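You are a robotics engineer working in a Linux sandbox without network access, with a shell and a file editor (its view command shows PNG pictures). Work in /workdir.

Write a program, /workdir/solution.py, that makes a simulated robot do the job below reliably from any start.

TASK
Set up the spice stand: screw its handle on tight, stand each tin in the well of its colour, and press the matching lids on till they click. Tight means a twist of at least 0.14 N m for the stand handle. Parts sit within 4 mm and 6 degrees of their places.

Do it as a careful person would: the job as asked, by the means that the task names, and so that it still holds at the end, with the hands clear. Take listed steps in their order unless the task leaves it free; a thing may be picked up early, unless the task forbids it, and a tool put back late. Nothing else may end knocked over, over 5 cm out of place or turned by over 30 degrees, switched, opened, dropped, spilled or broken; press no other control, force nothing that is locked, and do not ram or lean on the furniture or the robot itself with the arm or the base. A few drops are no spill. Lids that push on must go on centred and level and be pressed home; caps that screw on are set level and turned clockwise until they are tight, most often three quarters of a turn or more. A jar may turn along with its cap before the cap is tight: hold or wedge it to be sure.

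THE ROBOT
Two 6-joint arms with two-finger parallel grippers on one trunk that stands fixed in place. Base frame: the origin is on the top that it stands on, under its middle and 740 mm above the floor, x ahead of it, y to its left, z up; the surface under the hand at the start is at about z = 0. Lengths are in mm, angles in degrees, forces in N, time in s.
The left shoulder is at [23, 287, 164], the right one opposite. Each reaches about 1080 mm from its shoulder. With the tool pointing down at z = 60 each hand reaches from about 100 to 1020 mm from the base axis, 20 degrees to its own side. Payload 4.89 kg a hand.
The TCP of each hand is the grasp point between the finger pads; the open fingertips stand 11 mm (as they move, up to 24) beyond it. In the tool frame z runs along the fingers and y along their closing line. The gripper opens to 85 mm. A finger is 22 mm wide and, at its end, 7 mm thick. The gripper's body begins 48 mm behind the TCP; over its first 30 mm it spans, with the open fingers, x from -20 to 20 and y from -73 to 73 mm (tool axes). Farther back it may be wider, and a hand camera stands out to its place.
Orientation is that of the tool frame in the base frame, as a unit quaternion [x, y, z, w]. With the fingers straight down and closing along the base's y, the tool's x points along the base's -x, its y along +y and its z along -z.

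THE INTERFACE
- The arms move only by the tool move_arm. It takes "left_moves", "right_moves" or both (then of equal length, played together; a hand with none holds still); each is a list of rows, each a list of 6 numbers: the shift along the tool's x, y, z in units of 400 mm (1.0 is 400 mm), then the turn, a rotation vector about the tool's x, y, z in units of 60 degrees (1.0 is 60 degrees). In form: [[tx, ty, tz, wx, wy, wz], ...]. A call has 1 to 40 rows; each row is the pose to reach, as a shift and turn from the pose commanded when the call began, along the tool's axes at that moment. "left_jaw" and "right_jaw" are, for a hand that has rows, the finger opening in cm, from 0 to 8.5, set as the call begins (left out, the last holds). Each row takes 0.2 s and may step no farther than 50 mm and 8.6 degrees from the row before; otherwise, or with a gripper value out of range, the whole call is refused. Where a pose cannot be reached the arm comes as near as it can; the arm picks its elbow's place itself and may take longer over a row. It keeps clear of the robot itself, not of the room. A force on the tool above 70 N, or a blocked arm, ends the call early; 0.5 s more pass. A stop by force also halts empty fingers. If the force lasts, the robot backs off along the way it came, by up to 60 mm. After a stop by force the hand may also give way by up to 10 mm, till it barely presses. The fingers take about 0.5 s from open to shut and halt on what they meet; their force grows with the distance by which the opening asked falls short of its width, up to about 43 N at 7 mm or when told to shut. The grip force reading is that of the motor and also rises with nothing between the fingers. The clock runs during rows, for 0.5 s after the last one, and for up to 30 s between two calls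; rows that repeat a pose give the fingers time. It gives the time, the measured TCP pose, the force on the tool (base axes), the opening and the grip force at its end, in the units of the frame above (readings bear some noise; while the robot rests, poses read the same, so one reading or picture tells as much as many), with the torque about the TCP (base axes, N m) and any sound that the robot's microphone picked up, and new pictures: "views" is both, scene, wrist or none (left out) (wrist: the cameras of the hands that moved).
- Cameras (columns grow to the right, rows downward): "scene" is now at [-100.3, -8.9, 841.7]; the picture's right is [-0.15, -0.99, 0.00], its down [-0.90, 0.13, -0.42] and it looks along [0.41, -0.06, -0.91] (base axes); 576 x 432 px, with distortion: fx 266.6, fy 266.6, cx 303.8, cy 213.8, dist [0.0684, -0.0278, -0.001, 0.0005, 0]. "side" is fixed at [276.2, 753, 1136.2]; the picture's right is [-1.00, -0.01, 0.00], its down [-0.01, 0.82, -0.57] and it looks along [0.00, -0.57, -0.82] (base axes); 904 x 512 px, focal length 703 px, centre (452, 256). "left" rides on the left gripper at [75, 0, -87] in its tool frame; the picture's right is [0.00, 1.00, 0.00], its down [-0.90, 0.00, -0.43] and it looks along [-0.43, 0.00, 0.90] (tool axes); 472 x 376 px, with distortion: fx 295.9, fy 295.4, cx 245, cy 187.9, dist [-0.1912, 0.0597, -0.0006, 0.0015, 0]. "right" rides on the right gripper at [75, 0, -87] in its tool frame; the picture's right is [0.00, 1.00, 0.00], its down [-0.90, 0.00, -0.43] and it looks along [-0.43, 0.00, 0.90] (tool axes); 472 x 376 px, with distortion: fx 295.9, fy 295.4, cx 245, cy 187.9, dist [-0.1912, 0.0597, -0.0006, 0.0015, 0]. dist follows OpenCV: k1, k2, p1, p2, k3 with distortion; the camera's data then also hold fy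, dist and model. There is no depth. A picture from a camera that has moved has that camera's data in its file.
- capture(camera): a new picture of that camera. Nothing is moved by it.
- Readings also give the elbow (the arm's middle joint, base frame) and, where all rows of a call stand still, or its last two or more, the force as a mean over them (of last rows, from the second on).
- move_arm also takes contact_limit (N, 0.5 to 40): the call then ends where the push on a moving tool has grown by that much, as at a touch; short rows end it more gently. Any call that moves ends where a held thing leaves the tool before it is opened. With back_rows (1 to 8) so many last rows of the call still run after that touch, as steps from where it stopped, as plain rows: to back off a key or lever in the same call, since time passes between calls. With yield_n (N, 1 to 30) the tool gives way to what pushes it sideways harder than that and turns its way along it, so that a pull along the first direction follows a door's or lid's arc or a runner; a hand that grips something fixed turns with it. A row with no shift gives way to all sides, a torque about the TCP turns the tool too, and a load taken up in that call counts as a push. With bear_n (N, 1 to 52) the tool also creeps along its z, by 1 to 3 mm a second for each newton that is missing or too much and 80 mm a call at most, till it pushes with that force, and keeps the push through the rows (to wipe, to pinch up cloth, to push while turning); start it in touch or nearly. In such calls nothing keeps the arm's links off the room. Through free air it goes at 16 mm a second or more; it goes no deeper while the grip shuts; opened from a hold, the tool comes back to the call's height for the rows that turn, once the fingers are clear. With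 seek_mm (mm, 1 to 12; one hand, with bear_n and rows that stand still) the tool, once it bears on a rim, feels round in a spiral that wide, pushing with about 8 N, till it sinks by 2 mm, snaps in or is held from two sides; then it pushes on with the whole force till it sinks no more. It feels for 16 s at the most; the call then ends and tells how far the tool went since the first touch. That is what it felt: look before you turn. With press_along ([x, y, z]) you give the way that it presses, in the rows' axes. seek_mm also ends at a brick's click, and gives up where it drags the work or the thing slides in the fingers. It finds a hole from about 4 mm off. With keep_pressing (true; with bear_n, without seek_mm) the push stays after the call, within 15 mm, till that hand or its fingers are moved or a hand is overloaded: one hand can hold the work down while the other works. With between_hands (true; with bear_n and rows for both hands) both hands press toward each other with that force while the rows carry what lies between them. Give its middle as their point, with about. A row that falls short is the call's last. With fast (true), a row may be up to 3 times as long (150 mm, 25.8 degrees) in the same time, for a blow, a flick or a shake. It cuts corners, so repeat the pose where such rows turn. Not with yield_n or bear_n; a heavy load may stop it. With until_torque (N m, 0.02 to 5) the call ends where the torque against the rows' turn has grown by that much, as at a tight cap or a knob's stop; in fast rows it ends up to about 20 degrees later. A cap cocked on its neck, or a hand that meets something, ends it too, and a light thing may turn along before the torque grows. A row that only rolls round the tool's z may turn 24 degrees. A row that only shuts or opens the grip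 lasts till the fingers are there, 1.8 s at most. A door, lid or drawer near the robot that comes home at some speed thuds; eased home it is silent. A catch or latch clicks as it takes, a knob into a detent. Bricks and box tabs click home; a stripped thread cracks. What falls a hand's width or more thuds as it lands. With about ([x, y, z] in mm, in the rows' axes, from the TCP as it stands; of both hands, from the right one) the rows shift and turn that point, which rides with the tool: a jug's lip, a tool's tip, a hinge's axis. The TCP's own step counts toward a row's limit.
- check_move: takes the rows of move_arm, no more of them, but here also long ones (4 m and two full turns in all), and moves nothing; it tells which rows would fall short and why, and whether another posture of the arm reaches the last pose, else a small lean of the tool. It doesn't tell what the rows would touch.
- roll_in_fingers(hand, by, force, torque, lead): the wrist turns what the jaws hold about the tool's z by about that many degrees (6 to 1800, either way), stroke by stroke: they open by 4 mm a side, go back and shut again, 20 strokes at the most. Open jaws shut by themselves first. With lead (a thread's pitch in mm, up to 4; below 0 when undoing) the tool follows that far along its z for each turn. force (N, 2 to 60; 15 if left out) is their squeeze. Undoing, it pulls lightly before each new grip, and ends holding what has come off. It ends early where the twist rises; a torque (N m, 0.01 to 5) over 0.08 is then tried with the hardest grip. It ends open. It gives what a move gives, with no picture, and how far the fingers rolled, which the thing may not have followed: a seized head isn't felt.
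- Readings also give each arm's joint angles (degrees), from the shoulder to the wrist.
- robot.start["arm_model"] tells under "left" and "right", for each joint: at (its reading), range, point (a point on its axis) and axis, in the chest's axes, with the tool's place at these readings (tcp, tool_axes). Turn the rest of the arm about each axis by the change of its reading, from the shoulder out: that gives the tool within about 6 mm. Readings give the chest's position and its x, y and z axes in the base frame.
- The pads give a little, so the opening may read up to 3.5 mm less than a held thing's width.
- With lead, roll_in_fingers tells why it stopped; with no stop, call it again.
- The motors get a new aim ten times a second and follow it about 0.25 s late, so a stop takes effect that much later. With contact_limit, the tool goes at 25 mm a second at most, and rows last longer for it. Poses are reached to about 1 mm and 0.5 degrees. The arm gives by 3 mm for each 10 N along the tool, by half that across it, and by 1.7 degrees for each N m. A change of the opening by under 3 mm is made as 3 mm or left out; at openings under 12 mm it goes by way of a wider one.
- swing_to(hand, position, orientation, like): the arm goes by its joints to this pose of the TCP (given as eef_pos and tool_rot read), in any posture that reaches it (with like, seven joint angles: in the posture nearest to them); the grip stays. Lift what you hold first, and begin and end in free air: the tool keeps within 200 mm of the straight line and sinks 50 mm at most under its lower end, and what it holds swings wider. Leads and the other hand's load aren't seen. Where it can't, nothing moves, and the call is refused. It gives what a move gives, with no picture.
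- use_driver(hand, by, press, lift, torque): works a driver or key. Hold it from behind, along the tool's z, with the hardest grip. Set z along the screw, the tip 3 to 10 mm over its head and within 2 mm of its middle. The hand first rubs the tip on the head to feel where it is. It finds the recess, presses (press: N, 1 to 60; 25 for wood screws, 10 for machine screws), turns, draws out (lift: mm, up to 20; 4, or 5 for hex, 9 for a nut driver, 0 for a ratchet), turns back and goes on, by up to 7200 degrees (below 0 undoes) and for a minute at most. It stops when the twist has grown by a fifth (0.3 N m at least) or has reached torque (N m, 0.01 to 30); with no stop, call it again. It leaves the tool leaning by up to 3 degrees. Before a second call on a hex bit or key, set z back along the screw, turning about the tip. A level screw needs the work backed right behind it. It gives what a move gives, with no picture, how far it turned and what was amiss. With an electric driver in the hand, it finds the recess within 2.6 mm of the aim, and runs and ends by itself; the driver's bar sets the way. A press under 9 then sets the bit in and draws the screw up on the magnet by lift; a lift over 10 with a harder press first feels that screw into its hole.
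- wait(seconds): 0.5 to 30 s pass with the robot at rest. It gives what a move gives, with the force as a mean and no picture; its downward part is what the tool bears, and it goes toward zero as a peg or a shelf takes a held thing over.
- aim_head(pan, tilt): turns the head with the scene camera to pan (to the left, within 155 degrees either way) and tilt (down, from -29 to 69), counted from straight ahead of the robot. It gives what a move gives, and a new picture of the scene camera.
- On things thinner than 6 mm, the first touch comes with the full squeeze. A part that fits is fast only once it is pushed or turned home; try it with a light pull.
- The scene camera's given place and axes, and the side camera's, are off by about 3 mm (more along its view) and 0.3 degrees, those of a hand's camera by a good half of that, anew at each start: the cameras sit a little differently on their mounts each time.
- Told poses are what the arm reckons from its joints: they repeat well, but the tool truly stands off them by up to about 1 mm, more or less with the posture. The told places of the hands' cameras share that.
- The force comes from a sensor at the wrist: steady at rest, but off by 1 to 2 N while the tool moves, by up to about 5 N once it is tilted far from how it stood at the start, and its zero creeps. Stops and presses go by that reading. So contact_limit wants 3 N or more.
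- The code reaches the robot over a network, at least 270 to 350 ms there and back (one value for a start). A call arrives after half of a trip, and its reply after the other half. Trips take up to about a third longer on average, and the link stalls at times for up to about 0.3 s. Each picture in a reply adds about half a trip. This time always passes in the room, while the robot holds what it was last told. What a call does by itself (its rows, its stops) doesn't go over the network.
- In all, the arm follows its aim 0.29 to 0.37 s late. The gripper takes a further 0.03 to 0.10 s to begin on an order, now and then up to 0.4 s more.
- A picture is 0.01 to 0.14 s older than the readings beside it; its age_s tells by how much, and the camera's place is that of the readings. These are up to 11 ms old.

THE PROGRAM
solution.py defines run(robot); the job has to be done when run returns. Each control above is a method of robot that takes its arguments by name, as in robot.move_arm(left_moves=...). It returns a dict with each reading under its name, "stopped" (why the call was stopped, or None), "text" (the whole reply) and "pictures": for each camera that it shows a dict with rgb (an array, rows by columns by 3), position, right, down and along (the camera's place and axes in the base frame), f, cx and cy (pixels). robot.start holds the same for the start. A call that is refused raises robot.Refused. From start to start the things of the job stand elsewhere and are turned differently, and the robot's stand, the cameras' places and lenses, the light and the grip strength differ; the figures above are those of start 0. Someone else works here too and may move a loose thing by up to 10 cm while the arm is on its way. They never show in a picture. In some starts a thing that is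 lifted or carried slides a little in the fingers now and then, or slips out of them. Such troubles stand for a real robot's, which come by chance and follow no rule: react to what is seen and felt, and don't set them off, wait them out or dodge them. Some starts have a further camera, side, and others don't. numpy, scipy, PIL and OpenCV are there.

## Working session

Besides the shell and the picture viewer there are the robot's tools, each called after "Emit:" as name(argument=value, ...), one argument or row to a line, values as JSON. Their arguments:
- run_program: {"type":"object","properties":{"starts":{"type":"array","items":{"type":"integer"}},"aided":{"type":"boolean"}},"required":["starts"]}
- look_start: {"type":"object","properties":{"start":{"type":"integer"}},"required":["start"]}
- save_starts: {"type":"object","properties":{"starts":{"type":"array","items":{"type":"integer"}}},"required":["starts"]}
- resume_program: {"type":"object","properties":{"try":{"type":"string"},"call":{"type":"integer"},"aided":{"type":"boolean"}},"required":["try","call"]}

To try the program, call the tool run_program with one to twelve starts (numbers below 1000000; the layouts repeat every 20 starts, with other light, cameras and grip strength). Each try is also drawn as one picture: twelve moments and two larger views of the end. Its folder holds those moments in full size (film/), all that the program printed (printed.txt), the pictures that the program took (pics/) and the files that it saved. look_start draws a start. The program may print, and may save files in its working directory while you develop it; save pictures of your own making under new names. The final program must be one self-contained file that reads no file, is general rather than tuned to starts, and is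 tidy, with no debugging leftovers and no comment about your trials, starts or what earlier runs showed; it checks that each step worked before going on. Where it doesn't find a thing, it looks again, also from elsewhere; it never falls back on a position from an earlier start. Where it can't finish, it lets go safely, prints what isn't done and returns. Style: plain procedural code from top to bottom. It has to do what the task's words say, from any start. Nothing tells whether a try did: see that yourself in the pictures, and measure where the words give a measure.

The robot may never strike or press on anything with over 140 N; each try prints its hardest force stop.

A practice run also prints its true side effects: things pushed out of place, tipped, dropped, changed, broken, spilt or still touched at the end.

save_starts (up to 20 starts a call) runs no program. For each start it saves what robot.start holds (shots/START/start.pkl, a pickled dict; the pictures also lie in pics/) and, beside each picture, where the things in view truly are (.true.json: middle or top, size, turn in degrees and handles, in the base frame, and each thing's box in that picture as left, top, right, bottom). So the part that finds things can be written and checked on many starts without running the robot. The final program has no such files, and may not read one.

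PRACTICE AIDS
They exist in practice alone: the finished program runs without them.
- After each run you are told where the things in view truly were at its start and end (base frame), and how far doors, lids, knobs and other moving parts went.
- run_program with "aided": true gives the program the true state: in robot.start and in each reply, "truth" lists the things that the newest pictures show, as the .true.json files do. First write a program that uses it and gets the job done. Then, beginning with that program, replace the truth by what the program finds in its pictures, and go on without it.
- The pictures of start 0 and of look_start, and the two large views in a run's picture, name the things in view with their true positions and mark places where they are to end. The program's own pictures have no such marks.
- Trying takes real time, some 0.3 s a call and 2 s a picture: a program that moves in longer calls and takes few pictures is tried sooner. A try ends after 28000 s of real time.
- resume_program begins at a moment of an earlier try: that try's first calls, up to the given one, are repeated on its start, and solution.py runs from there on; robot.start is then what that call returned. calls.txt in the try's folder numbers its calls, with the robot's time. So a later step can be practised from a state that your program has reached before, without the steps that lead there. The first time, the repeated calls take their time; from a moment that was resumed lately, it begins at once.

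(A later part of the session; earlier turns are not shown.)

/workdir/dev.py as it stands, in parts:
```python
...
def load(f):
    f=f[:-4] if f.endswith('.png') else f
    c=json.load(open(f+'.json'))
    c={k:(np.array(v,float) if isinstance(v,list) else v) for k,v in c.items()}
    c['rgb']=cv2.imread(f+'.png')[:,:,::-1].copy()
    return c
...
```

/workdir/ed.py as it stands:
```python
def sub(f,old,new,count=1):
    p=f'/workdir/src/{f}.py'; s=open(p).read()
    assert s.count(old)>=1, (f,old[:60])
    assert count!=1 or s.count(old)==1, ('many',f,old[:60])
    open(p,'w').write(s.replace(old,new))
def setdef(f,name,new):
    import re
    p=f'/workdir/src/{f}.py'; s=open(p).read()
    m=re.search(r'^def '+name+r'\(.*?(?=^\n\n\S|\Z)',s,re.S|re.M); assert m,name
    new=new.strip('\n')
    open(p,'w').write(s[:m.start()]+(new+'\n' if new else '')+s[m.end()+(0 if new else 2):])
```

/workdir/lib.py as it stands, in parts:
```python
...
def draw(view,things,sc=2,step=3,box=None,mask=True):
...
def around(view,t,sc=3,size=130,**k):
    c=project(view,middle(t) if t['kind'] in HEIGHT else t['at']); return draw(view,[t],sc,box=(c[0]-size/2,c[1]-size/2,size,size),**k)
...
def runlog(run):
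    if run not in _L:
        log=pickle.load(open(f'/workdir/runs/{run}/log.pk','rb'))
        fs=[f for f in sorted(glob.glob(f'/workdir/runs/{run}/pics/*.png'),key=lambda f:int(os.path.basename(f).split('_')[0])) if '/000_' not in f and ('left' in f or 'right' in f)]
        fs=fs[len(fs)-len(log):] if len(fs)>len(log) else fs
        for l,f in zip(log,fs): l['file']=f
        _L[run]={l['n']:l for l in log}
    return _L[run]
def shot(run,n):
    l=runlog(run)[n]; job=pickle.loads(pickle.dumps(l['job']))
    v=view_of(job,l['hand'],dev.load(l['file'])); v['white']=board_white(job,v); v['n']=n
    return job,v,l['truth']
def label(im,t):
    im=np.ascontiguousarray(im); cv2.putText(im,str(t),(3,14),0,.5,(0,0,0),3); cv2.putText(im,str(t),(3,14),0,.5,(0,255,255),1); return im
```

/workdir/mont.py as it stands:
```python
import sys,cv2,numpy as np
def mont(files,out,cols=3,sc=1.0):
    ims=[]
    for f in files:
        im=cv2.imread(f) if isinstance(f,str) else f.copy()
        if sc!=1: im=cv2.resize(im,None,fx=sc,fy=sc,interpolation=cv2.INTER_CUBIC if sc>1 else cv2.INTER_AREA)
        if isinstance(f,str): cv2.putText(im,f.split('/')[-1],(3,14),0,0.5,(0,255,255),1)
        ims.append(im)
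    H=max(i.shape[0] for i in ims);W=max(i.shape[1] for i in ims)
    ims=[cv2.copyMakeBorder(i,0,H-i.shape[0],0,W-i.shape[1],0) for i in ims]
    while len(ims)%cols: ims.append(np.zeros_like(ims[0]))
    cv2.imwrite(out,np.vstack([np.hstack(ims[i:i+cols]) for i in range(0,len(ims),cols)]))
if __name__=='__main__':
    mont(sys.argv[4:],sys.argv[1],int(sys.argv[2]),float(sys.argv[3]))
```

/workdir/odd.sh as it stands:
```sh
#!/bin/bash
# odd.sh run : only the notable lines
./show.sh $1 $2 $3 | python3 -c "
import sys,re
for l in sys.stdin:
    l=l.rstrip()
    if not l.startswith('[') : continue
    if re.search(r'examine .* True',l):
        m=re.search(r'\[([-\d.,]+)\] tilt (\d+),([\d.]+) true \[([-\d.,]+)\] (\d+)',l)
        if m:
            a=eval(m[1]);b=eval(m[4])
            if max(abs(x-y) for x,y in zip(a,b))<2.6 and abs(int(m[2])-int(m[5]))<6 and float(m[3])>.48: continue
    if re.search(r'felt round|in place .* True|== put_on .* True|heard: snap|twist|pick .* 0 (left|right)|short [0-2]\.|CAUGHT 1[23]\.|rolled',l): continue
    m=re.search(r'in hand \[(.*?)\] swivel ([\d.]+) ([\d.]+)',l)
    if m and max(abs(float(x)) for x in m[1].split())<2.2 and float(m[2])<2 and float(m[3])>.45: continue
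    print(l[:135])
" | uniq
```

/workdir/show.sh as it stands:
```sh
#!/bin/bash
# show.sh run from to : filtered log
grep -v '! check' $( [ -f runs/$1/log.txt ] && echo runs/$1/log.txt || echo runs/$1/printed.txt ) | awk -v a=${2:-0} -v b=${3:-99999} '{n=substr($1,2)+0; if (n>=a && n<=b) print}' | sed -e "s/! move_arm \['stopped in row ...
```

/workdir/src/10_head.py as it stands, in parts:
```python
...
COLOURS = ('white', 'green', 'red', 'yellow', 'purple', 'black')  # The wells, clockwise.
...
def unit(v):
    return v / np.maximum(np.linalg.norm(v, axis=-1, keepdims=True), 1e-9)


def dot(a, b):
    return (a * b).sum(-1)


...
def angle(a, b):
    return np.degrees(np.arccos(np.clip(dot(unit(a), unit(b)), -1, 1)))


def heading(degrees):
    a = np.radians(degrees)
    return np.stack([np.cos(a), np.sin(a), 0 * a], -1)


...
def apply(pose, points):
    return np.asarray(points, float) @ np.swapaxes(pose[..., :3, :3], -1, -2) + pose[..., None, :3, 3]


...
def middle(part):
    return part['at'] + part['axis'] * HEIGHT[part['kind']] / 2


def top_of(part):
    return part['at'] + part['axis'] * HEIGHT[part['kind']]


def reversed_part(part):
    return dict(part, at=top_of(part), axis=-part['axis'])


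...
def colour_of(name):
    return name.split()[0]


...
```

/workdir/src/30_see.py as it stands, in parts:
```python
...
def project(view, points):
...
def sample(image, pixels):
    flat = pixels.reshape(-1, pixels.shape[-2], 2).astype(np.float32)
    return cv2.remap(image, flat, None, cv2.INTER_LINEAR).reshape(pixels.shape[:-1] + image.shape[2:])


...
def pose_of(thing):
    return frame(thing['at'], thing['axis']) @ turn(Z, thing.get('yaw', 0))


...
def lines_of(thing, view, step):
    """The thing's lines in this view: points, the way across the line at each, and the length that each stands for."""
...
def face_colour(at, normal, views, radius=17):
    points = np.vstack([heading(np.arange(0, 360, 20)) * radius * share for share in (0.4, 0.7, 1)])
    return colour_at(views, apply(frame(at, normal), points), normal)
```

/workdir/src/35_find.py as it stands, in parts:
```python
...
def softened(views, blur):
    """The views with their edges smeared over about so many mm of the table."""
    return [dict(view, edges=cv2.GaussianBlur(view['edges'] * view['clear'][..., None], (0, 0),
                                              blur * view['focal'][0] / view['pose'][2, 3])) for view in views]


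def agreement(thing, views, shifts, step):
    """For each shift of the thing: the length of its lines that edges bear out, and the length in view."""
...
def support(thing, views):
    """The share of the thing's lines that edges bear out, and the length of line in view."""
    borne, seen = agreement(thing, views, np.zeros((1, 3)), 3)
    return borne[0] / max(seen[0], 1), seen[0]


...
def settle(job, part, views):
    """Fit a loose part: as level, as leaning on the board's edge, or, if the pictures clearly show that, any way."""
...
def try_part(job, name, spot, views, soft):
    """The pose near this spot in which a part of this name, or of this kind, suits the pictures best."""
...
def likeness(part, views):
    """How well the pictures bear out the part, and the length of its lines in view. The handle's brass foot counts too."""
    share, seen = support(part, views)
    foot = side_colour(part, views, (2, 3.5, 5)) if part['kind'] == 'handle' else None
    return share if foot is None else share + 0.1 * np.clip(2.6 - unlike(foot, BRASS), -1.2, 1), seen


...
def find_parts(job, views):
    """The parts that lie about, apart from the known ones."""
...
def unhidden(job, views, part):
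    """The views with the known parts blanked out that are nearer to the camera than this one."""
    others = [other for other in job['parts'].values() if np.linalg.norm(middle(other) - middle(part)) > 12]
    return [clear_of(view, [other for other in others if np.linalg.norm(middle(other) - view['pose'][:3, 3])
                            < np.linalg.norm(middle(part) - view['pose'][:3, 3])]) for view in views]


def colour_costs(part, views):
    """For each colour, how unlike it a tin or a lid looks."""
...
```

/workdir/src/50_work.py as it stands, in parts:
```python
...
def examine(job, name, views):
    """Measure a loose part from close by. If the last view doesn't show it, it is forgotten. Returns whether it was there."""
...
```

View /workdir/v/a.png

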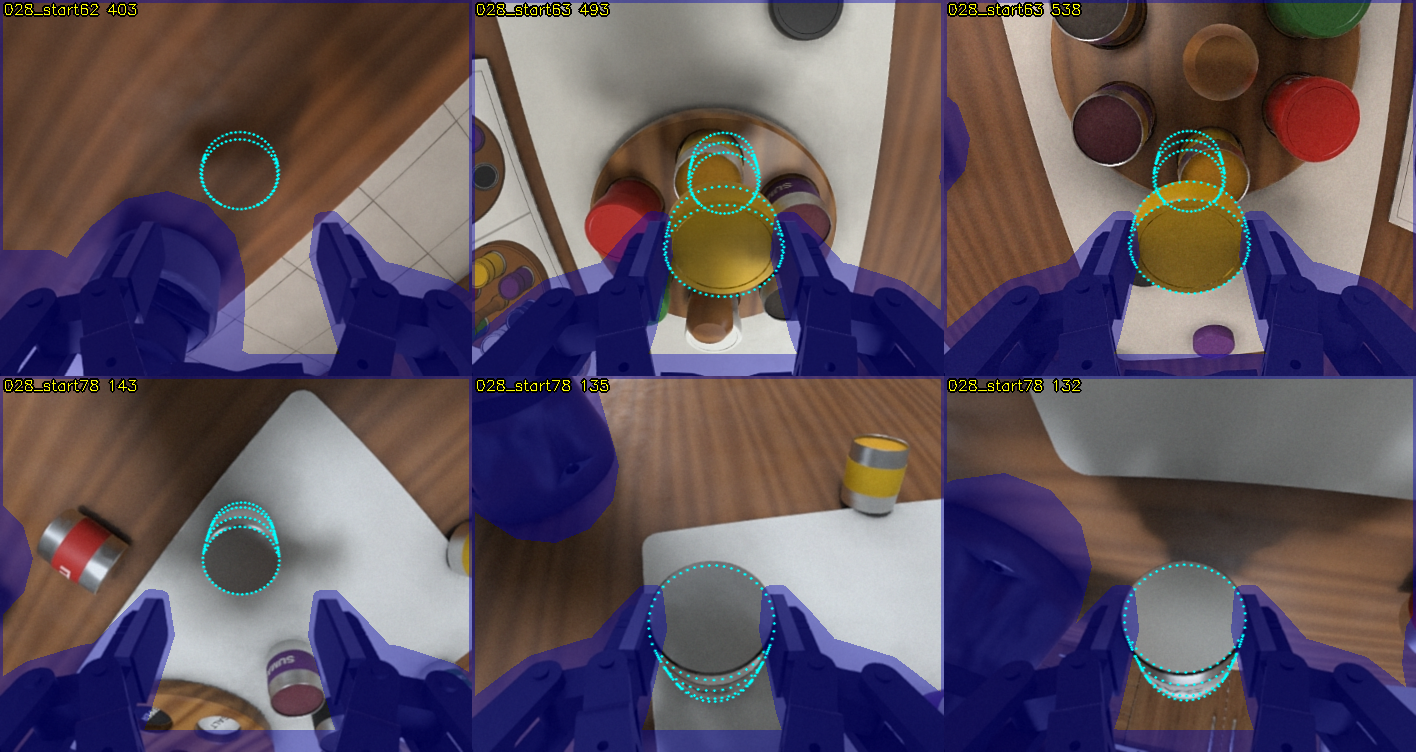

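```bash
cd /workdir && for s in 60 61 64 65 66 67 74; do echo "#### $s"; ./odd.sh 028_start$s | grep -v -E 'find stand|survey|NAMING 1[34] 13|cpu|set down|pick .* 60 (left|right)' | cut -c1-110; done
```

```text
#### 60
[59 112s] in hand [-0.4 0.3 2.3] swivel 1.2 0.7 [299.6,-373.2,80.0] tilt 1
[106 293s] examine white tin True [115.2,195.0,23.0] tilt 90,0.45 true [119.0,196.0,23.0] 90
[106 293s] pick white tin 60 FAILED 28.8 28
[258 548s] in hand [ 0.9 1.2 -2.2] swivel 0.8 0.66 [431.0,-216.1,49.1] tilt 1
[291 611s] CAUGHT 8.7 off [-0.4 0.1] F [-0.3,0.4,0.5]
[310 648s] examine red lid False GONE true [502.0,-379.0,7.0] 0
[310 648s] NAMING 1 1 missing []
[328 681s] CAUGHT 9.4 off [ 0. -0.6] F [-0.8,-0.4,1.1]
[337 696s] CAUGHT 9.5 off [-0.1 0.2] F [-0.4,0.6,1.0]
#### 61
[137 336s] CAUGHT 10.4 off [-0. 0.3] F [-1.6,-1.1,0.8]
[246 541s] CAUGHT 11.3 off [ 0.1 -0.2] F [-0.3,-1.6,-0.2]
[340 705s] in hand [-0.3 0.1 0.5] swivel 2.2 0.8 [423.8,-0.4,90.7] tilt 2
[413 837s] in hand [ 1.1 1.2 -0.8] swivel 2.2 0.68 [299.3,73.2,137.0] tilt 2
#### 64
[104 270s] examine white tin True [172.3,360.5,36.0] tilt 0,0.45 true [173.0,360.0,36.0] 0
[106 272s] examine white tin True [172.3,360.4,36.0] tilt 0,0.47 true [173.0,360.0,36.0] 0
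[335 648s] short 3.0 off [0.4 0.1] F [-0.5,-0.1,3.5]
#### 65
[81 140s] CAUGHT 9.7 off [0. 0.2] F [-0.2,-0.6,0.1]
[105 287s] ! move_arm ["right hand out of reach,approached as far as the arm can: row 7 row 7: the arm would m
[106 289s] pick white tin 60 FAILED 28.8 28
[113 298s] ! move_arm ["right hand out of reach,approached as far as the arm can: row 7 row 7: the arm would m
[114 299s] pick white tin 60 FAILED 28.8 28
[119 310s] examine white tin True [139.9,308.3,26.0] tilt 0,0.47 true [140.0,308.0,26.0] 0
[121 312s] examine white tin True [140.1,308.3,26.0] tilt 0,0.47 true [140.0,308.0,26.0] 0
[151 361s] CAUGHT 11.4 off [-0.1 -0.1] F [-0.4,0.1,-0.2]
[178 406s] examine red tin True [213.3,202.8,30.1] tilt 3,0.64 true [210.0,202.0,36.0] 0
[263 552s] examine white lid True [436.9,-163.0,23.8] tilt 10,0.53 true [441.0,-163.0,17.0] 0
[266 559s] ! move_arm [stopped in row 2 right hand: the held thing left the tool] [436.1,-159.4,47.5] F [-0.2,
[268 562s] pick white lid 0 FAILED 46.1
[368 746s] short 3.1 off [0.1 0.1] F [0.7,-0.6,3.0]
[393 792s] in hand [ 1.6 -0.2 0.6] swivel 21.5 0.72 [249.6,-34.0,72.5] tilt 22
[393 792s] short 3.0 off [-1.4 -0.2] F [0.6,-0.2,2.9]
#### 66
[60 107s] in hand [-0. -0.4 0.3] swivel 0.1 0.42 [425.1,-374.6,71.1] tilt 0
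[123 300s] NAMING 1 8 missing []
[183 398s] examine purple tin False GONE true [351.0,147.0,36.0] 0
[183 398s] NAMING 1 7 missing []
[278 556s] examine red lid True [472.8,-257.3,14.5] tilt 19,0.77 true [470.0,-257.0,15.0] 19
[280 559s] examine red lid True [472.6,-257.3,14.7] tilt 19,0.78 true [470.0,-257.0,15.0] 19
[318 627s] short 3.0 off [-0.3 0.3] F [-0.1,-1.0,2.7]
[360 702s] in hand [-1.5 0.8 -1.7] swivel 5.6 0.66 [158.1,-126.7,47.7] tilt 25
#### 67
[79 125s] in hand [ 1.5 0. -0.3] swivel 0.1 0.44 [361.7,2.9,151.0] tilt 0
[114 276s] ! move_arm [stopped in row 4 right hand: the held thing left the tool] [237.0,263.3,133.7] F [-0.2,
[114 276s] == put_on white tin FAILED
[123 291s] NAMING 1 9 missing []
[123 291s] SEARCH white tin True [195.1,307.6,31.7] tilt 17 true [195.0,307.0,32.0] 18
[210 417s] ! move_arm [stopped in row 2 left hand: the held thing left the tool] [368.2,327.1,88.6] F [-0.8,-0
[210 417s] pick yellow tin 0 FAILED 46.1
[216 422s] NAMING 1 8 missing []
[216 422s] SEARCH yellow tin True [366.6,324.6,36.0] tilt 0 true [366.0,324.0,36.0] 0
[269 504s] in hand [0.2 0.4 7.8] swivel 0.1 0.79 [299.9,40.3,108.8] tilt 0
[284 530s] examine white lid False GONE true [451.0,-194.0,17.0] 0
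[284 530s] NAMING 1 5 missing []
[373 683s] in hand [ 1. -0.7 -2.1] swivel 2.7 0.82 [207.6,-181.8,48.2] tilt 23
[381 701s] CAUGHT 9.3 off [-0.7 0.5] F [-0.8,0.2,2.6]
[390 716s] CAUGHT 9.1 off [-1.1 -0. ] F [-0.4,-0.9,1.4]
#### 74
[50 62s] NO ROUTE left [363. -57. 165.] [ 277. -393. 111.]
[50 62s] pick handle 67 FAILED 0.0 44
[56 62s] NO ROUTE left [363. -57. 165.] [ 277. -393. 111.]
[56 62s] pick handle 67 FAILED 0.0 44
[62 62s] NO ROUTE left [363. -57. 165.] [ 289. -381. 111.]
[62 62s] pick handle 67 FAILED 0.0 27
[68 62s] NO ROUTE left [363. -57. 165.] [ 289. -381. 111.]
[68 62s] pick handle 67 FAILED 0.0 27
[78 106s] pick handle 75 left 20.9 44
[158 337s] CAUGHT 10.9 off [-0.4 0.3] F [-0.7,0.1,-0.1]
[173 369s] pick green tin 75 left 45.7 16
[183 385s] examine green tin True [576.5,277.6,23.0] tilt 90,0.7 true [577.0,275.0,23.0] 90
[185 387s] examine green tin False GONE true [577.0,275.0,23.0] 90
[185 387s] NAMING 1 11 missing [green tin]
[186 391s] pick green tin 60 FAILED 45.7 28
[192 397s] NAMING 1 9 missing []
[192 397s] SEARCH green tin True [577.5,274.5,23.0] tilt 90 true [577.0,275.0,23.0] 90
[196 407s] pick green tin 60 FAILED 45.7 28
[200 416s] examine green tin True [576.5,277.6,23.0] tilt 90,0.68 true [577.0,275.0,23.0] 90
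[202 418s] examine green tin True [576.5,277.6,23.0] tilt 90,0.64 true [577.0,275.0,23.0] 90
[217 440s] examine green tin True [579.7,274.9,23.0] tilt 90,0.7 true [579.0,272.0,23.0] 90
[219 443s] examine green tin True [579.7,275.4,23.0] tilt 90,0.66 true [579.0,272.0,23.0] 90
[308 591s] CAUGHT 10.6 off [ 0.2 -0.2] F [0.7,0.1,-1.1]
[349 660s] CAUGHT 11.0 off [ 0.4 -0. ] F [1.2,-0.2,-1.2]
[420 790s] in hand [ 2.3 1.2 -0.5] swivel 0.1 0.73 [422.7,-90.5,136.6] tilt 0
[500 936s] in hand [ 0.8 -0.4 -1.3] swivel 2.0 0.66 [296.6,-12.2,137.8] tilt 2
```

```bash
cd /workdir && ./odd.sh 028_start62 | head -16 | cut -c1-110; sed -n '/^\[158 /,/^\[235 /p' runs/028_start63/log.txt | cut -c1-200 | head -50
```

```text
[24 27s] find stand [354. -22. 10.] -269 0.71
[44 60s] NAMING 13 13 missing []
[44 60s] survey True {left: [0.7,-1.0,-1.4,-0.1,0.1,0.0],right: [2.3,1.5,-3.5,0.2,0.1,-0.1]} stand [354.2 -20.
[56 100s] pick handle 60 right 20.6 44
[64 115s] set down [ 358. -247. 93.]
[81 141s] short -0.4 off [-0.2 0.6] F [-0.4,0.6,0.5]
[106 268s] ! move_arm [stopped in row 2 right hand: the held thing left the tool] [164.7,272.5,79.3] F [0.0,-0
[106 268s] pick white tin 0 FAILED 45.5
[114 281s] NAMING 1 9 missing []
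[114 281s] SEARCH white tin True [162.4,275.4,26.0] tilt 0 true [161.0,275.0,26.0] 0
[178 384s] CAUGHT 11.1 off [ 0.2 -0. ] F [0.1,-0.1,-0.4]
[182 394s] in place red tin False [414.2,-58.5,48.0] tilt 0 0.51 true [415.0,-60.0,48.0] 0
[260 519s] in hand [-3.8 0.4 5.3] swivel 3.4 0.69 [354.1,53.9,130.8] tilt 3
[285 561s] in hand [ 1.4 -0.7 -4.3] swivel 1.0 0.79 [414.4,12.0,140.6] tilt 1
[302 592s] examine red lid True [514.7,-298.9,25.8] tilt 87,0.29 true [581.0,-299.0,7.0] 0
[303 594s] pick red lid 0 FAILED 50.0
```

```bash
cd /workdir && ./odd.sh 028_start62 302 403 | cut -c1-110 | head -20; cat > /tmp/a.py <<'E'
exec(open('lib.py').read())
np.set_printoptions(suppress=True,precision=1)
for s in (60,61,62,63,64,65,66,67,74,78):
    L=runlog(f'028_start{s}'); out=[]; last=None
    for n,l in L.items():
        j=l['job']; T=l['truth']
        if j['stand'] and 'stand' in T and n>44:
            e=(j['stand']['yaw']-T['stand']['yaw'])%360-180
            if last is None or abs(e-last)>1.2: out.append(f"{n}:{e:.1f}({len(j['placed'])})"); last=e
    print(s,' '.join(out[:22]))
E
python3 /tmp/a.py
```

```text
[302 592s] examine red lid True [514.7,-298.9,25.8] tilt 87,0.29 true [581.0,-299.0,7.0] 0
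[303 594s] pick red lid 0 FAILED 50.0
[307 602s] examine red lid False GONE true [581.0,-299.0,7.0] 0
[307 602s] NAMING 2 3 missing []
[307 602s] pick red lid 67 FAILED 50.0 17
[325 638s] CAUGHT 8.1 off [-0.1 0.4] F [-0.2,0.5,0.0]
[361 702s] short 3.7 off [ 0.7 -0.2] F [1.3,0.0,3.0]
[403 782s] examine black lid False GONE true [267.0,-187.0,17.0] 0
[403 782s] NAMING 0 1 missing [black lid]
[403 782s] pick black lid 0 FAILED 50.0
60 49:0.2(0) 263:2.3(7)
61 49:-0.7(0)
62 49:-0.0(0) 95:2.0(1) 100:0.1(1) 119:-1.5(1) 132:0.3(1) 437:1.6(12)
63 47:0.2(0) 153:3.2(1) 160:-0.0(1) 384:-1.5(7) 446:-4.4(9) 465:-7.6(10) 499:-9.2(10) 502:-11.6(10) 508:-13.6(10) 676:-12.4(10) 970:-14.1(10)
64 46:-0.0(0) 99:6.7(1) 104:2.4(1) 134:0.2(1)
65 49:-0.2(0)
66 50:0.4(0)
67 46:0.2(0) 219:-1.4(4) 378:0.7(10)
74 71:0.2(0) 139:1.8(1) 144:-0.5(1) 450:0.9(10)
78 49:-0.2(0) 201:1.1(1) 230:-0.1(1)
```

```bash
cd /workdir && cat > /tmp/a.py <<'E'
exec(open('lib.py').read())
np.set_printoptions(suppress=True,precision=2)
ims=[]
job,v,T=shot('028_start62',307); job['parts'].pop('red lid')
F=find_parts(job,[v]); print([(p['kind'],middle(p),likeness(p,[v])) for p in F]); ims.append(draw(v,F,1))
job,v,T=shot('028_start62',302); examine(job,'red lid',[v]); ims.append(draw(v,[job['parts']['red lid']],1)); print(likeness(job['parts']['red lid'],[v]))
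for n in (415,421):
    job,v,T=shot('028_start62',n); p=shot('028_start62',421)[0]['parts']['black lid']; ims.append(draw(v,[p],1))
job,v,T=shot('028_start65',263); examine(job,'white lid',[v]); ims.append(draw(v,[job['parts']['white lid']],1))
job,v,T=shot('028_start74',185); p=job['parts']['green tin']; ims.append(draw(v,[p],1)); print(likeness(p,[v]),colour_costs(p,[v]))
mont(ims,'v/a.png',3)
E
python3 /tmp/a.py
```

```text
[('lid', array([ 579.51, -299.08,    7.  ]), (np.float64(0.7997409359815886), np.float64(214.820455532143))), ('lid', array([   9.88, -116.9 ,    7.  ]), (np.float64(0.40649209861308766), np.float64(120.84191167001545)))]
(np.float64(0.4373386560328035), np.float64(167.3767134823908))
(np.float64(0.5811160695549401), np.float64(323.5312626308903)) [1.09 3.67 7.14 5.4  4.65 2.28]
```

View /workdir/v/a.png

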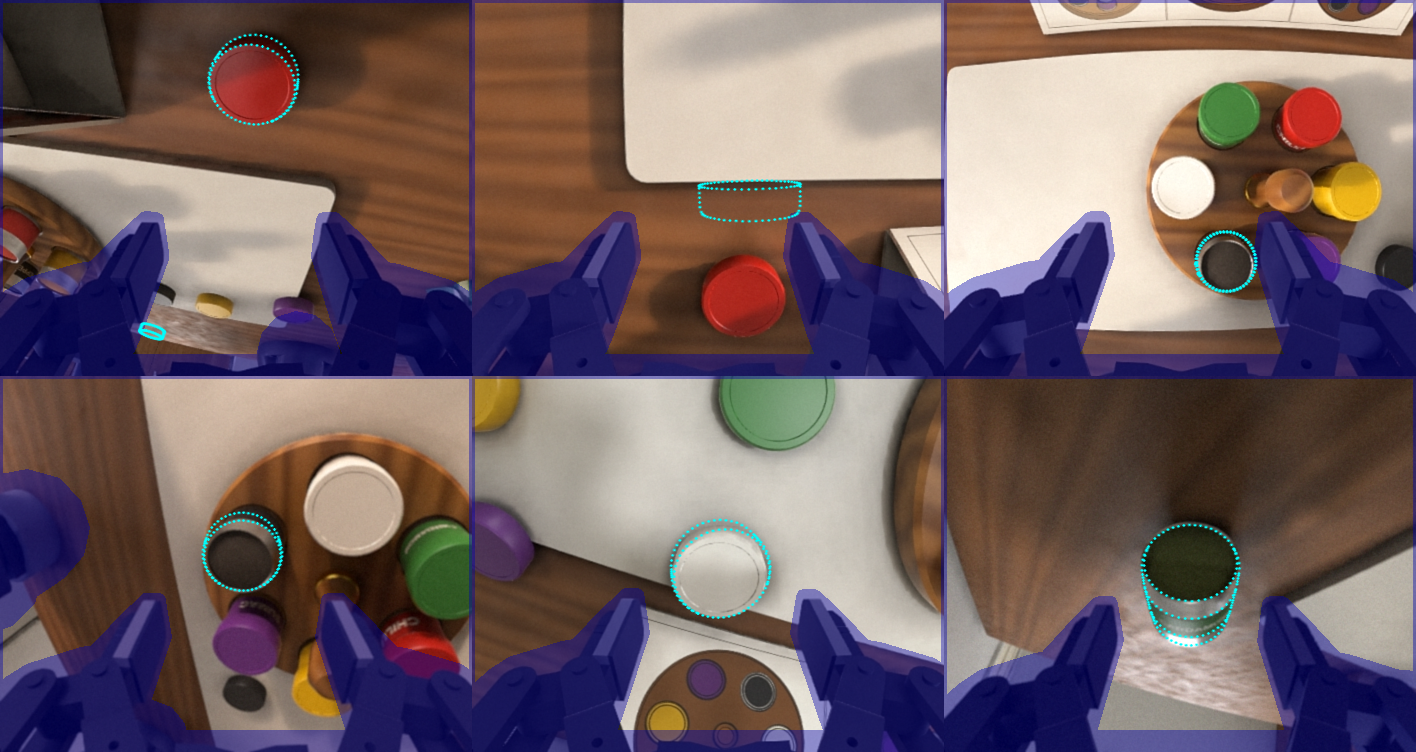

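```bash
cd /workdir && cat > /tmp/a.py <<'E'
exec(open('lib.py').read())
np.set_printoptions(suppress=True,precision=2)
ims=[]
for run in ['028_start60','028_start78','018_start58','018_start41','018_start42','018_start45','018_start50','018_start54','018_start55','018_start56','028_start61','028_start74']:
    L=runlog(run); k=0
    for n,l in L.items():
        j=l['job']; t=l['truth'].get('white tin')
        if t and 80<t['tilt']<100 and 'white tin' in j['parts']:
            P=np.array(j['now'][l['hand']+'_eef_pos'])
            if np.linalg.norm(P-t['centre'])<120 and k<4:
                job,v,T=shot(run,n); p=job['parts']['white tin']; k+=1
                f=face_colour(top_of(p),p['axis'],[v])
                ims.append(label(around(v,dict(p),2,130,mask=False,step=40),f"{run[-2:]} {n} {f}"))
    if k:
        for n in list(L)[:3]:
            job,v,T=shot(run,n); c=project(v,np.array(T['white tin']['centre'],float))
            ims.append(label(draw(v,[],4,box=(c[0]-32.5,c[1]-32.5,65,65),mask=False),f"{run[-2:]} {n}"))
ims=[cv2.resize(i,(200,200)) for i in ims if i.size]
mont(ims[:28],'v/a.png',7)
E
python3 /tmp/a.py
```

```text
(no output)
```

View /workdir/v/a.png

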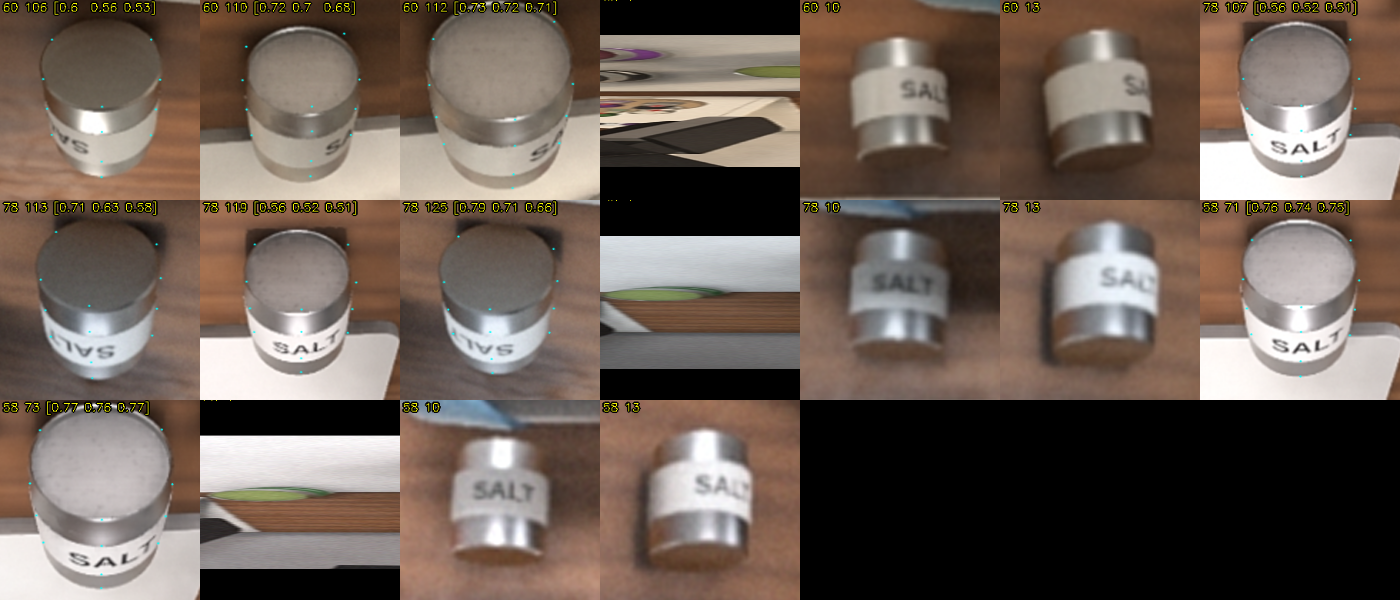

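```bash
cd /workdir && cat > t_rim.py <<'E'
exec(open('lib.py').read())
from multiprocessing import Pool
np.set_printoptions(suppress=True,precision=2,linewidth=200)
def one(c):
    run,n,name=c
    job,v,T=shot(run,n); t=T[name]; c=np.array(t['centre'],float)
    job['parts']={k:p for k,p in job['parts'].items() if np.linalg.norm(middle(p)-c)>15}
    p=try_part(job,name,c*[1,1,0],[v],softened([v],1.8))
    if np.linalg.norm(middle(p)-c)>5: return None
    eye=v['pose'][:3,3]-middle(p)
    if p['axis']@eye<0: p=reversed_part(p)
    if t['tilt']<60: top=True
    elif t['tilt']>120: top=False
    else: top={('028_start60',106):False,('028_start78',113):False,('028_start78',125):False}.get((run,n),True if name=='white tin' else None)
    pose=pose_of(p); e=(v['pose'][:3,3]-top_of(p))@pose[:3,:3]
    ring=heading(np.arange(0,360,5)+np.degrees(np.arctan2(e[1],e[0]))); rs=np.arange(13,27,.33)
    px=project(v,apply(pose,ring*rs[:,None,None]+52*Z))
    return run,n,name,top,round(angle(e,Z)),round(np.linalg.norm(e)),sample(v['rgb'],px),sample(v['clear'],px),v['white']
cases=[]
for run in [os.path.basename(d) for d in sorted(glob.glob('runs/028_*')+glob.glob('runs/018_start5[48]'))]:
    seen={}
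    for n,l in runlog(run).items():
        j=l['job']
        for name,t in l['truth'].items():
            if name.endswith('tin') and name not in j['placed'] and j['held'] is None and j['stand'] and n>44:
                P=np.array(j['now'][l['hand']+'_eef_pos']); z=Rotation.from_quat(j['now'][l['hand']+'_tool_rot']).as_matrix()[:,2]
                d=np.array(t['centre'])-P; key=(name,t['tilt']//60); seen[key]=seen.get(key,0)
                if np.linalg.norm(d)<120 and np.linalg.norm(np.cross(d,z))<25 and seen[key]<(2 if key[1]==0 else 6): cases.append((run,n,name)); seen[key]+=1
with Pool(2) as p: R=[r for r in p.map(one,cases) if r]
pickle.dump(R,open('rim.pk','wb')); print(len(cases),len(R))
E
python3 t_rim.py; cat > /tmp/b.py <<'E'
import pickle,cv2,numpy as np
from mont import mont
R=pickle.load(open('rim.pk','rb'))
def lab(r):
    im=cv2.resize(np.clip(r[6][::-1,:,::-1]*170/r[8].mean(),0,255).astype(np.uint8),(180,110),interpolation=cv2.INTER_CUBIC).copy()
    cv2.putText(im,f"{r[0][-2:]} {r[1]} {r[2][:3]} {str(r[3])[0]} {r[4]}",(2,105),0,.42,(0,255,255)); return im
S=[r for r in R if r[3] is False][:16]+[r for r in R if r[3] is None][:16]+[r for r in R if r[3] and r[2][0]=='w'][:16]+[r for r in R if r[3] and r[2][0]=='b'][:8]
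print([sum(r[3] is k for r in R) for k in (False,None,True)])
mont([lab(r) for r in S],'v/a.png',8)
E
PYTHONPATH=. python3 /tmp/b.py
```

```text
164 162Traceback (most recent call last):
  File "/tmp/b.py", line 1, in <module>
    import pickle,cv2,numpy as np
ModuleNotFoundError: No module named 'cv2'
```

View /workdir/v/a.png

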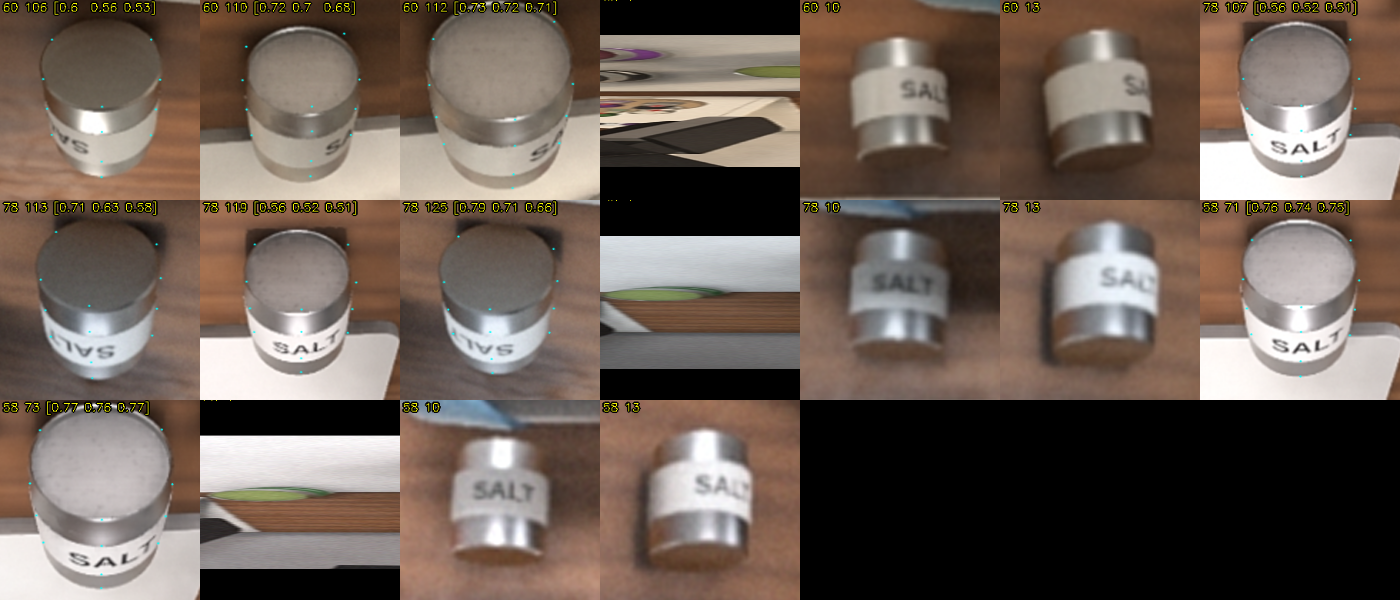

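```bash
cd /workdir && cp /tmp/b.py tb.py && python3 tb.py
```

```text
[7, 21, 134]
```

View /workdir/v/a.png

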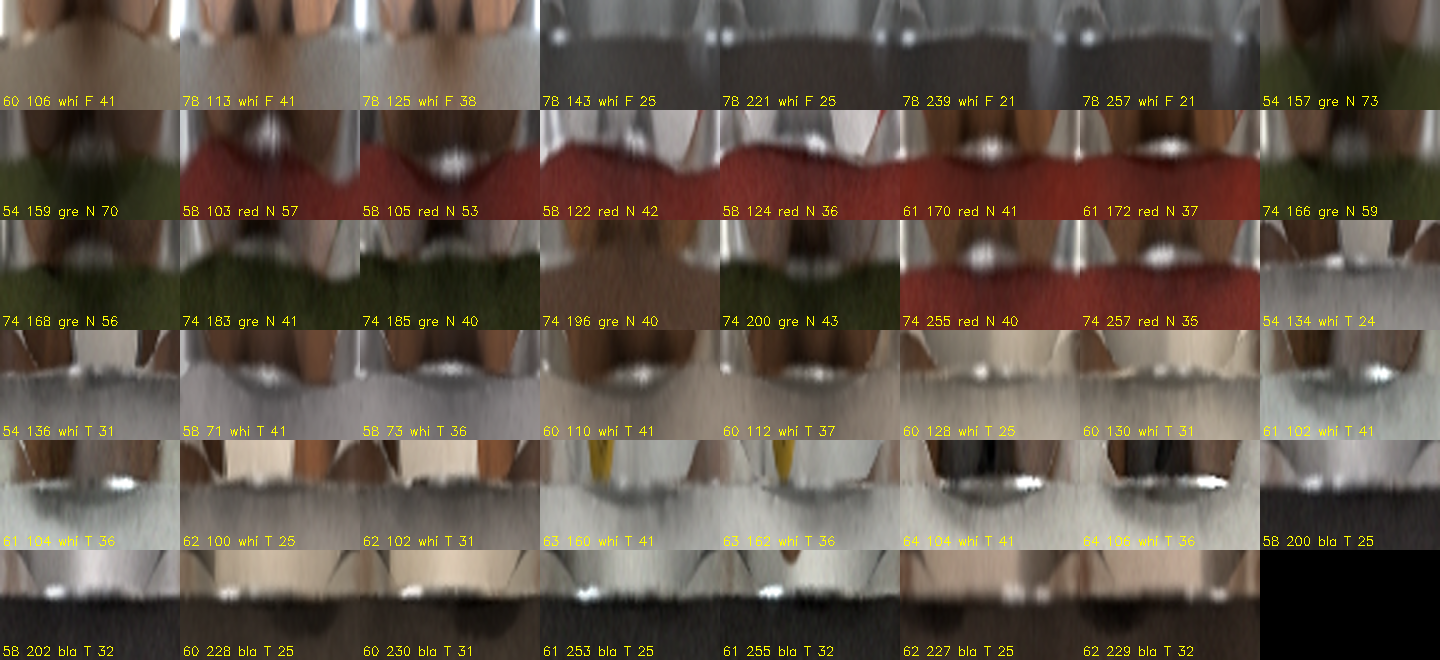

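```bash
cd /workdir && cat > tb.py <<'E'
import pickle,cv2,numpy as np
R=pickle.load(open('rim.pk','rb'))
rs=np.arange(13,27,.33)
def ridge(r,k=6):
    L=np.log(r[6].min(-1)+15)[:,18:55]
    L=cv2.blur(L,(3,1))
    rid=(L[k:-k]-np.maximum(L[:-2*k],L[2*k:]))[(rs[k:-k]>19)&(rs[k:-k]<24.5)].max(0)
    return round(float(np.sort(rid)[-3]),2)
for top in (False,None,True):
  for col in 'white black purple green red yellow'.split():
    S=[r for r in R if r[3] is top and r[2].startswith(col)]
    if S: print(top,col,sorted(ridge(r) for r in S))
E
python3 tb.py
```

```text
False white [0.03, 0.04, 0.04, 0.06, 0.11, 0.14, 0.15]
None green [0.07, 0.29, 0.42, 0.45, 0.62, 0.87, 0.94, 1.05]
None red [0.02, 0.55, 0.7, 0.76, 0.81, 0.91, 0.91, 0.95, 0.98, 1.0, 1.16, 1.39, 1.93]
True white [0.04, 0.04, 0.1, 0.15, 0.16, 0.18, 0.2, 0.22, 0.23, 0.3, 0.45, 0.45, 0.49, 0.52, 0.59, 0.62, 0.63, 0.65, 0.71, 0.81, 0.81, 0.85, 0.88, 0.93, 0.94, 1.0]
True black [0.11, 0.15, 0.18, 0.26, 0.3, 0.31, 0.31, 0.31, 0.32, 0.38, 0.42, 0.45, 0.45, 0.45, 0.47, 0.53, 0.58, 0.59, 0.62, 0.63, 0.65, 0.7]
True purple [0.02, 0.03, 0.33, 0.33, 0.38, 0.46, 0.51, 0.51, 0.51, 0.54, 0.56, 0.57, 0.58, 0.68, 0.74, 0.75, 0.78, 0.87, 0.87, 0.88, 0.95, 1.03]
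True green [0.13, 0.27, 0.44, 0.46, 0.5, 0.55, 0.57, 0.62, 0.79, 0.91, 0.94, 0.96, 1.0, 1.07, 1.23, 1.31, 1.32, 1.33, 1.37, 1.39]
True red [0.01, 0.04, 0.07, 0.1, 0.17, 0.17, 0.19, 0.27, 0.31, 0.33, 0.36, 0.37, 0.37, 0.42, 0.44, 0.5, 0.53, 0.57, 0.58, 0.63, 0.65, 0.7]
True yellow [0.21, 0.23, 0.25, 0.25, 0.3, 0.35, 0.47, 0.48, 0.51, 0.52, 0.57, 0.58, 0.62, 0.63, 0.63, 0.64, 0.71, 0.72, 0.75, 0.8, 0.9, 1.34]
```

```bash
cd /workdir && cp -r src src_028 && cat > e12.py <<'E'
exec(open('ed.py').read())
# ---- support in the weakest direction
setdef('35_find','agreement','''def agreement(thing, views, shifts, step, facing=None):
    """For each shift of the thing: the length of its lines that edges bear out, and the length in view.

    With facing, a direction in the pictures, the lines count as far as they run across it.
    """
    borne, seen = np.zeros((2, len(shifts)))
    for view in views:
        points, across, length = lines_of(thing, view, step)
        pixels = project(view, points)
        nx, ny = unit(project(view, points + across) - pixels).T
        if facing is not None:
            length = length * (nx * facing[0] + ny * facing[1]) ** 2
        if np.abs(shifts).max() < 50:
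            pixels = pixels + np.tensordot(shifts, project(view, points + np.eye(3)[:, None]) - pixels, 1)
        else:
            pixels = project(view, points + shifts[:, None])
        clear = sample(view['clear'], pixels) * length
        edges = sample(view['edges'], pixels)
        borne += dot(clear, edges[..., 0] * (nx * nx - ny * ny) + edges[..., 1] * 2 * nx * ny)
        seen += clear.sum(-1)
    return borne, seen
''')
setdef('35_find','support','''def support(thing, views, facing=None):
    """The share of the thing's lines that edges bear out, and the length of line in view."""
    borne, seen = agreement(thing, views, np.zeros((1, 3)), 3, facing)
    return borne[0] / max(seen[0], 1), seen[0]
''')
E
python3 e12.py; cat > /tmp/a.py <<'E'
exec(open('lib.py').read())
from multiprocessing import Pool
np.set_printoptions(suppress=True,precision=2)
def weak(p,vs): return min(support(p,vs,f)[0] for f in heading(np.arange(0,180,45)))
def one(c):
    run,n=c
    job,v,T=shot(run,n); out=[]
    if job['held'] or len(job['parts'])<10: return out
    for name,p in job['parts'].items():
        if name in job['placed'] or name not in T: continue
        eye=v['pose'][:3,3]-middle(p)
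        if angle(eye,Z)>55 or np.linalg.norm(middle(p)-T[name]['centre'])>5: continue
        mine=unhidden(job,[v],p)
        if support(p,mine)[1]<120: continue
        q=settle(job,p,mine); s=support(q,mine)[0]
        out.append((run,n,name,round(s,2),round(weak(q,mine),2),round(float(colour_costs(q,mine)[COLOURS.index(colour_of(name))]),1) if name!='handle' else 0))
    return out
cases=[(run,n) for run in [os.path.basename(d) for d in glob.glob('runs/028_*')] for n in list(runlog(run))[12:100:3]]
with Pool(2) as p: R=sum(p.map(one,cases),[])
r=np.array([x[4]/x[3] for x in R if x[3]>.35]); print(len(R),np.percentile(r,[0,.5,1,2,5,50]))
print(np.percentile([x[5] for x in R],[50,90,95,98,99,100]))
for x in R:
    if x[3]>.35 and (x[4]/x[3]<.45 or x[5]>3.6): print(*x)
job,v,T=shot('028_start62',302); examine(job,'red lid',[v]); p=job['parts']['red lid']; print('false',support(p,[v]),weak(p,[v]),colour_costs(p,[v]))
E
python3 /tmp/a.py
```

```text
299 [0.69 0.71 0.74 0.78 0.85 0.94]
[0.8  1.6  1.72 2.3  2.6  4.9 ]
028_start67 313 yellow lid 0.83 0.8 4.9
false (np.float64(0.4373386560328035), np.float64(167.3767134823908)) -0.11296084855521533 [3.21 5.44 3.95 3.69 4.68 2.82]
```

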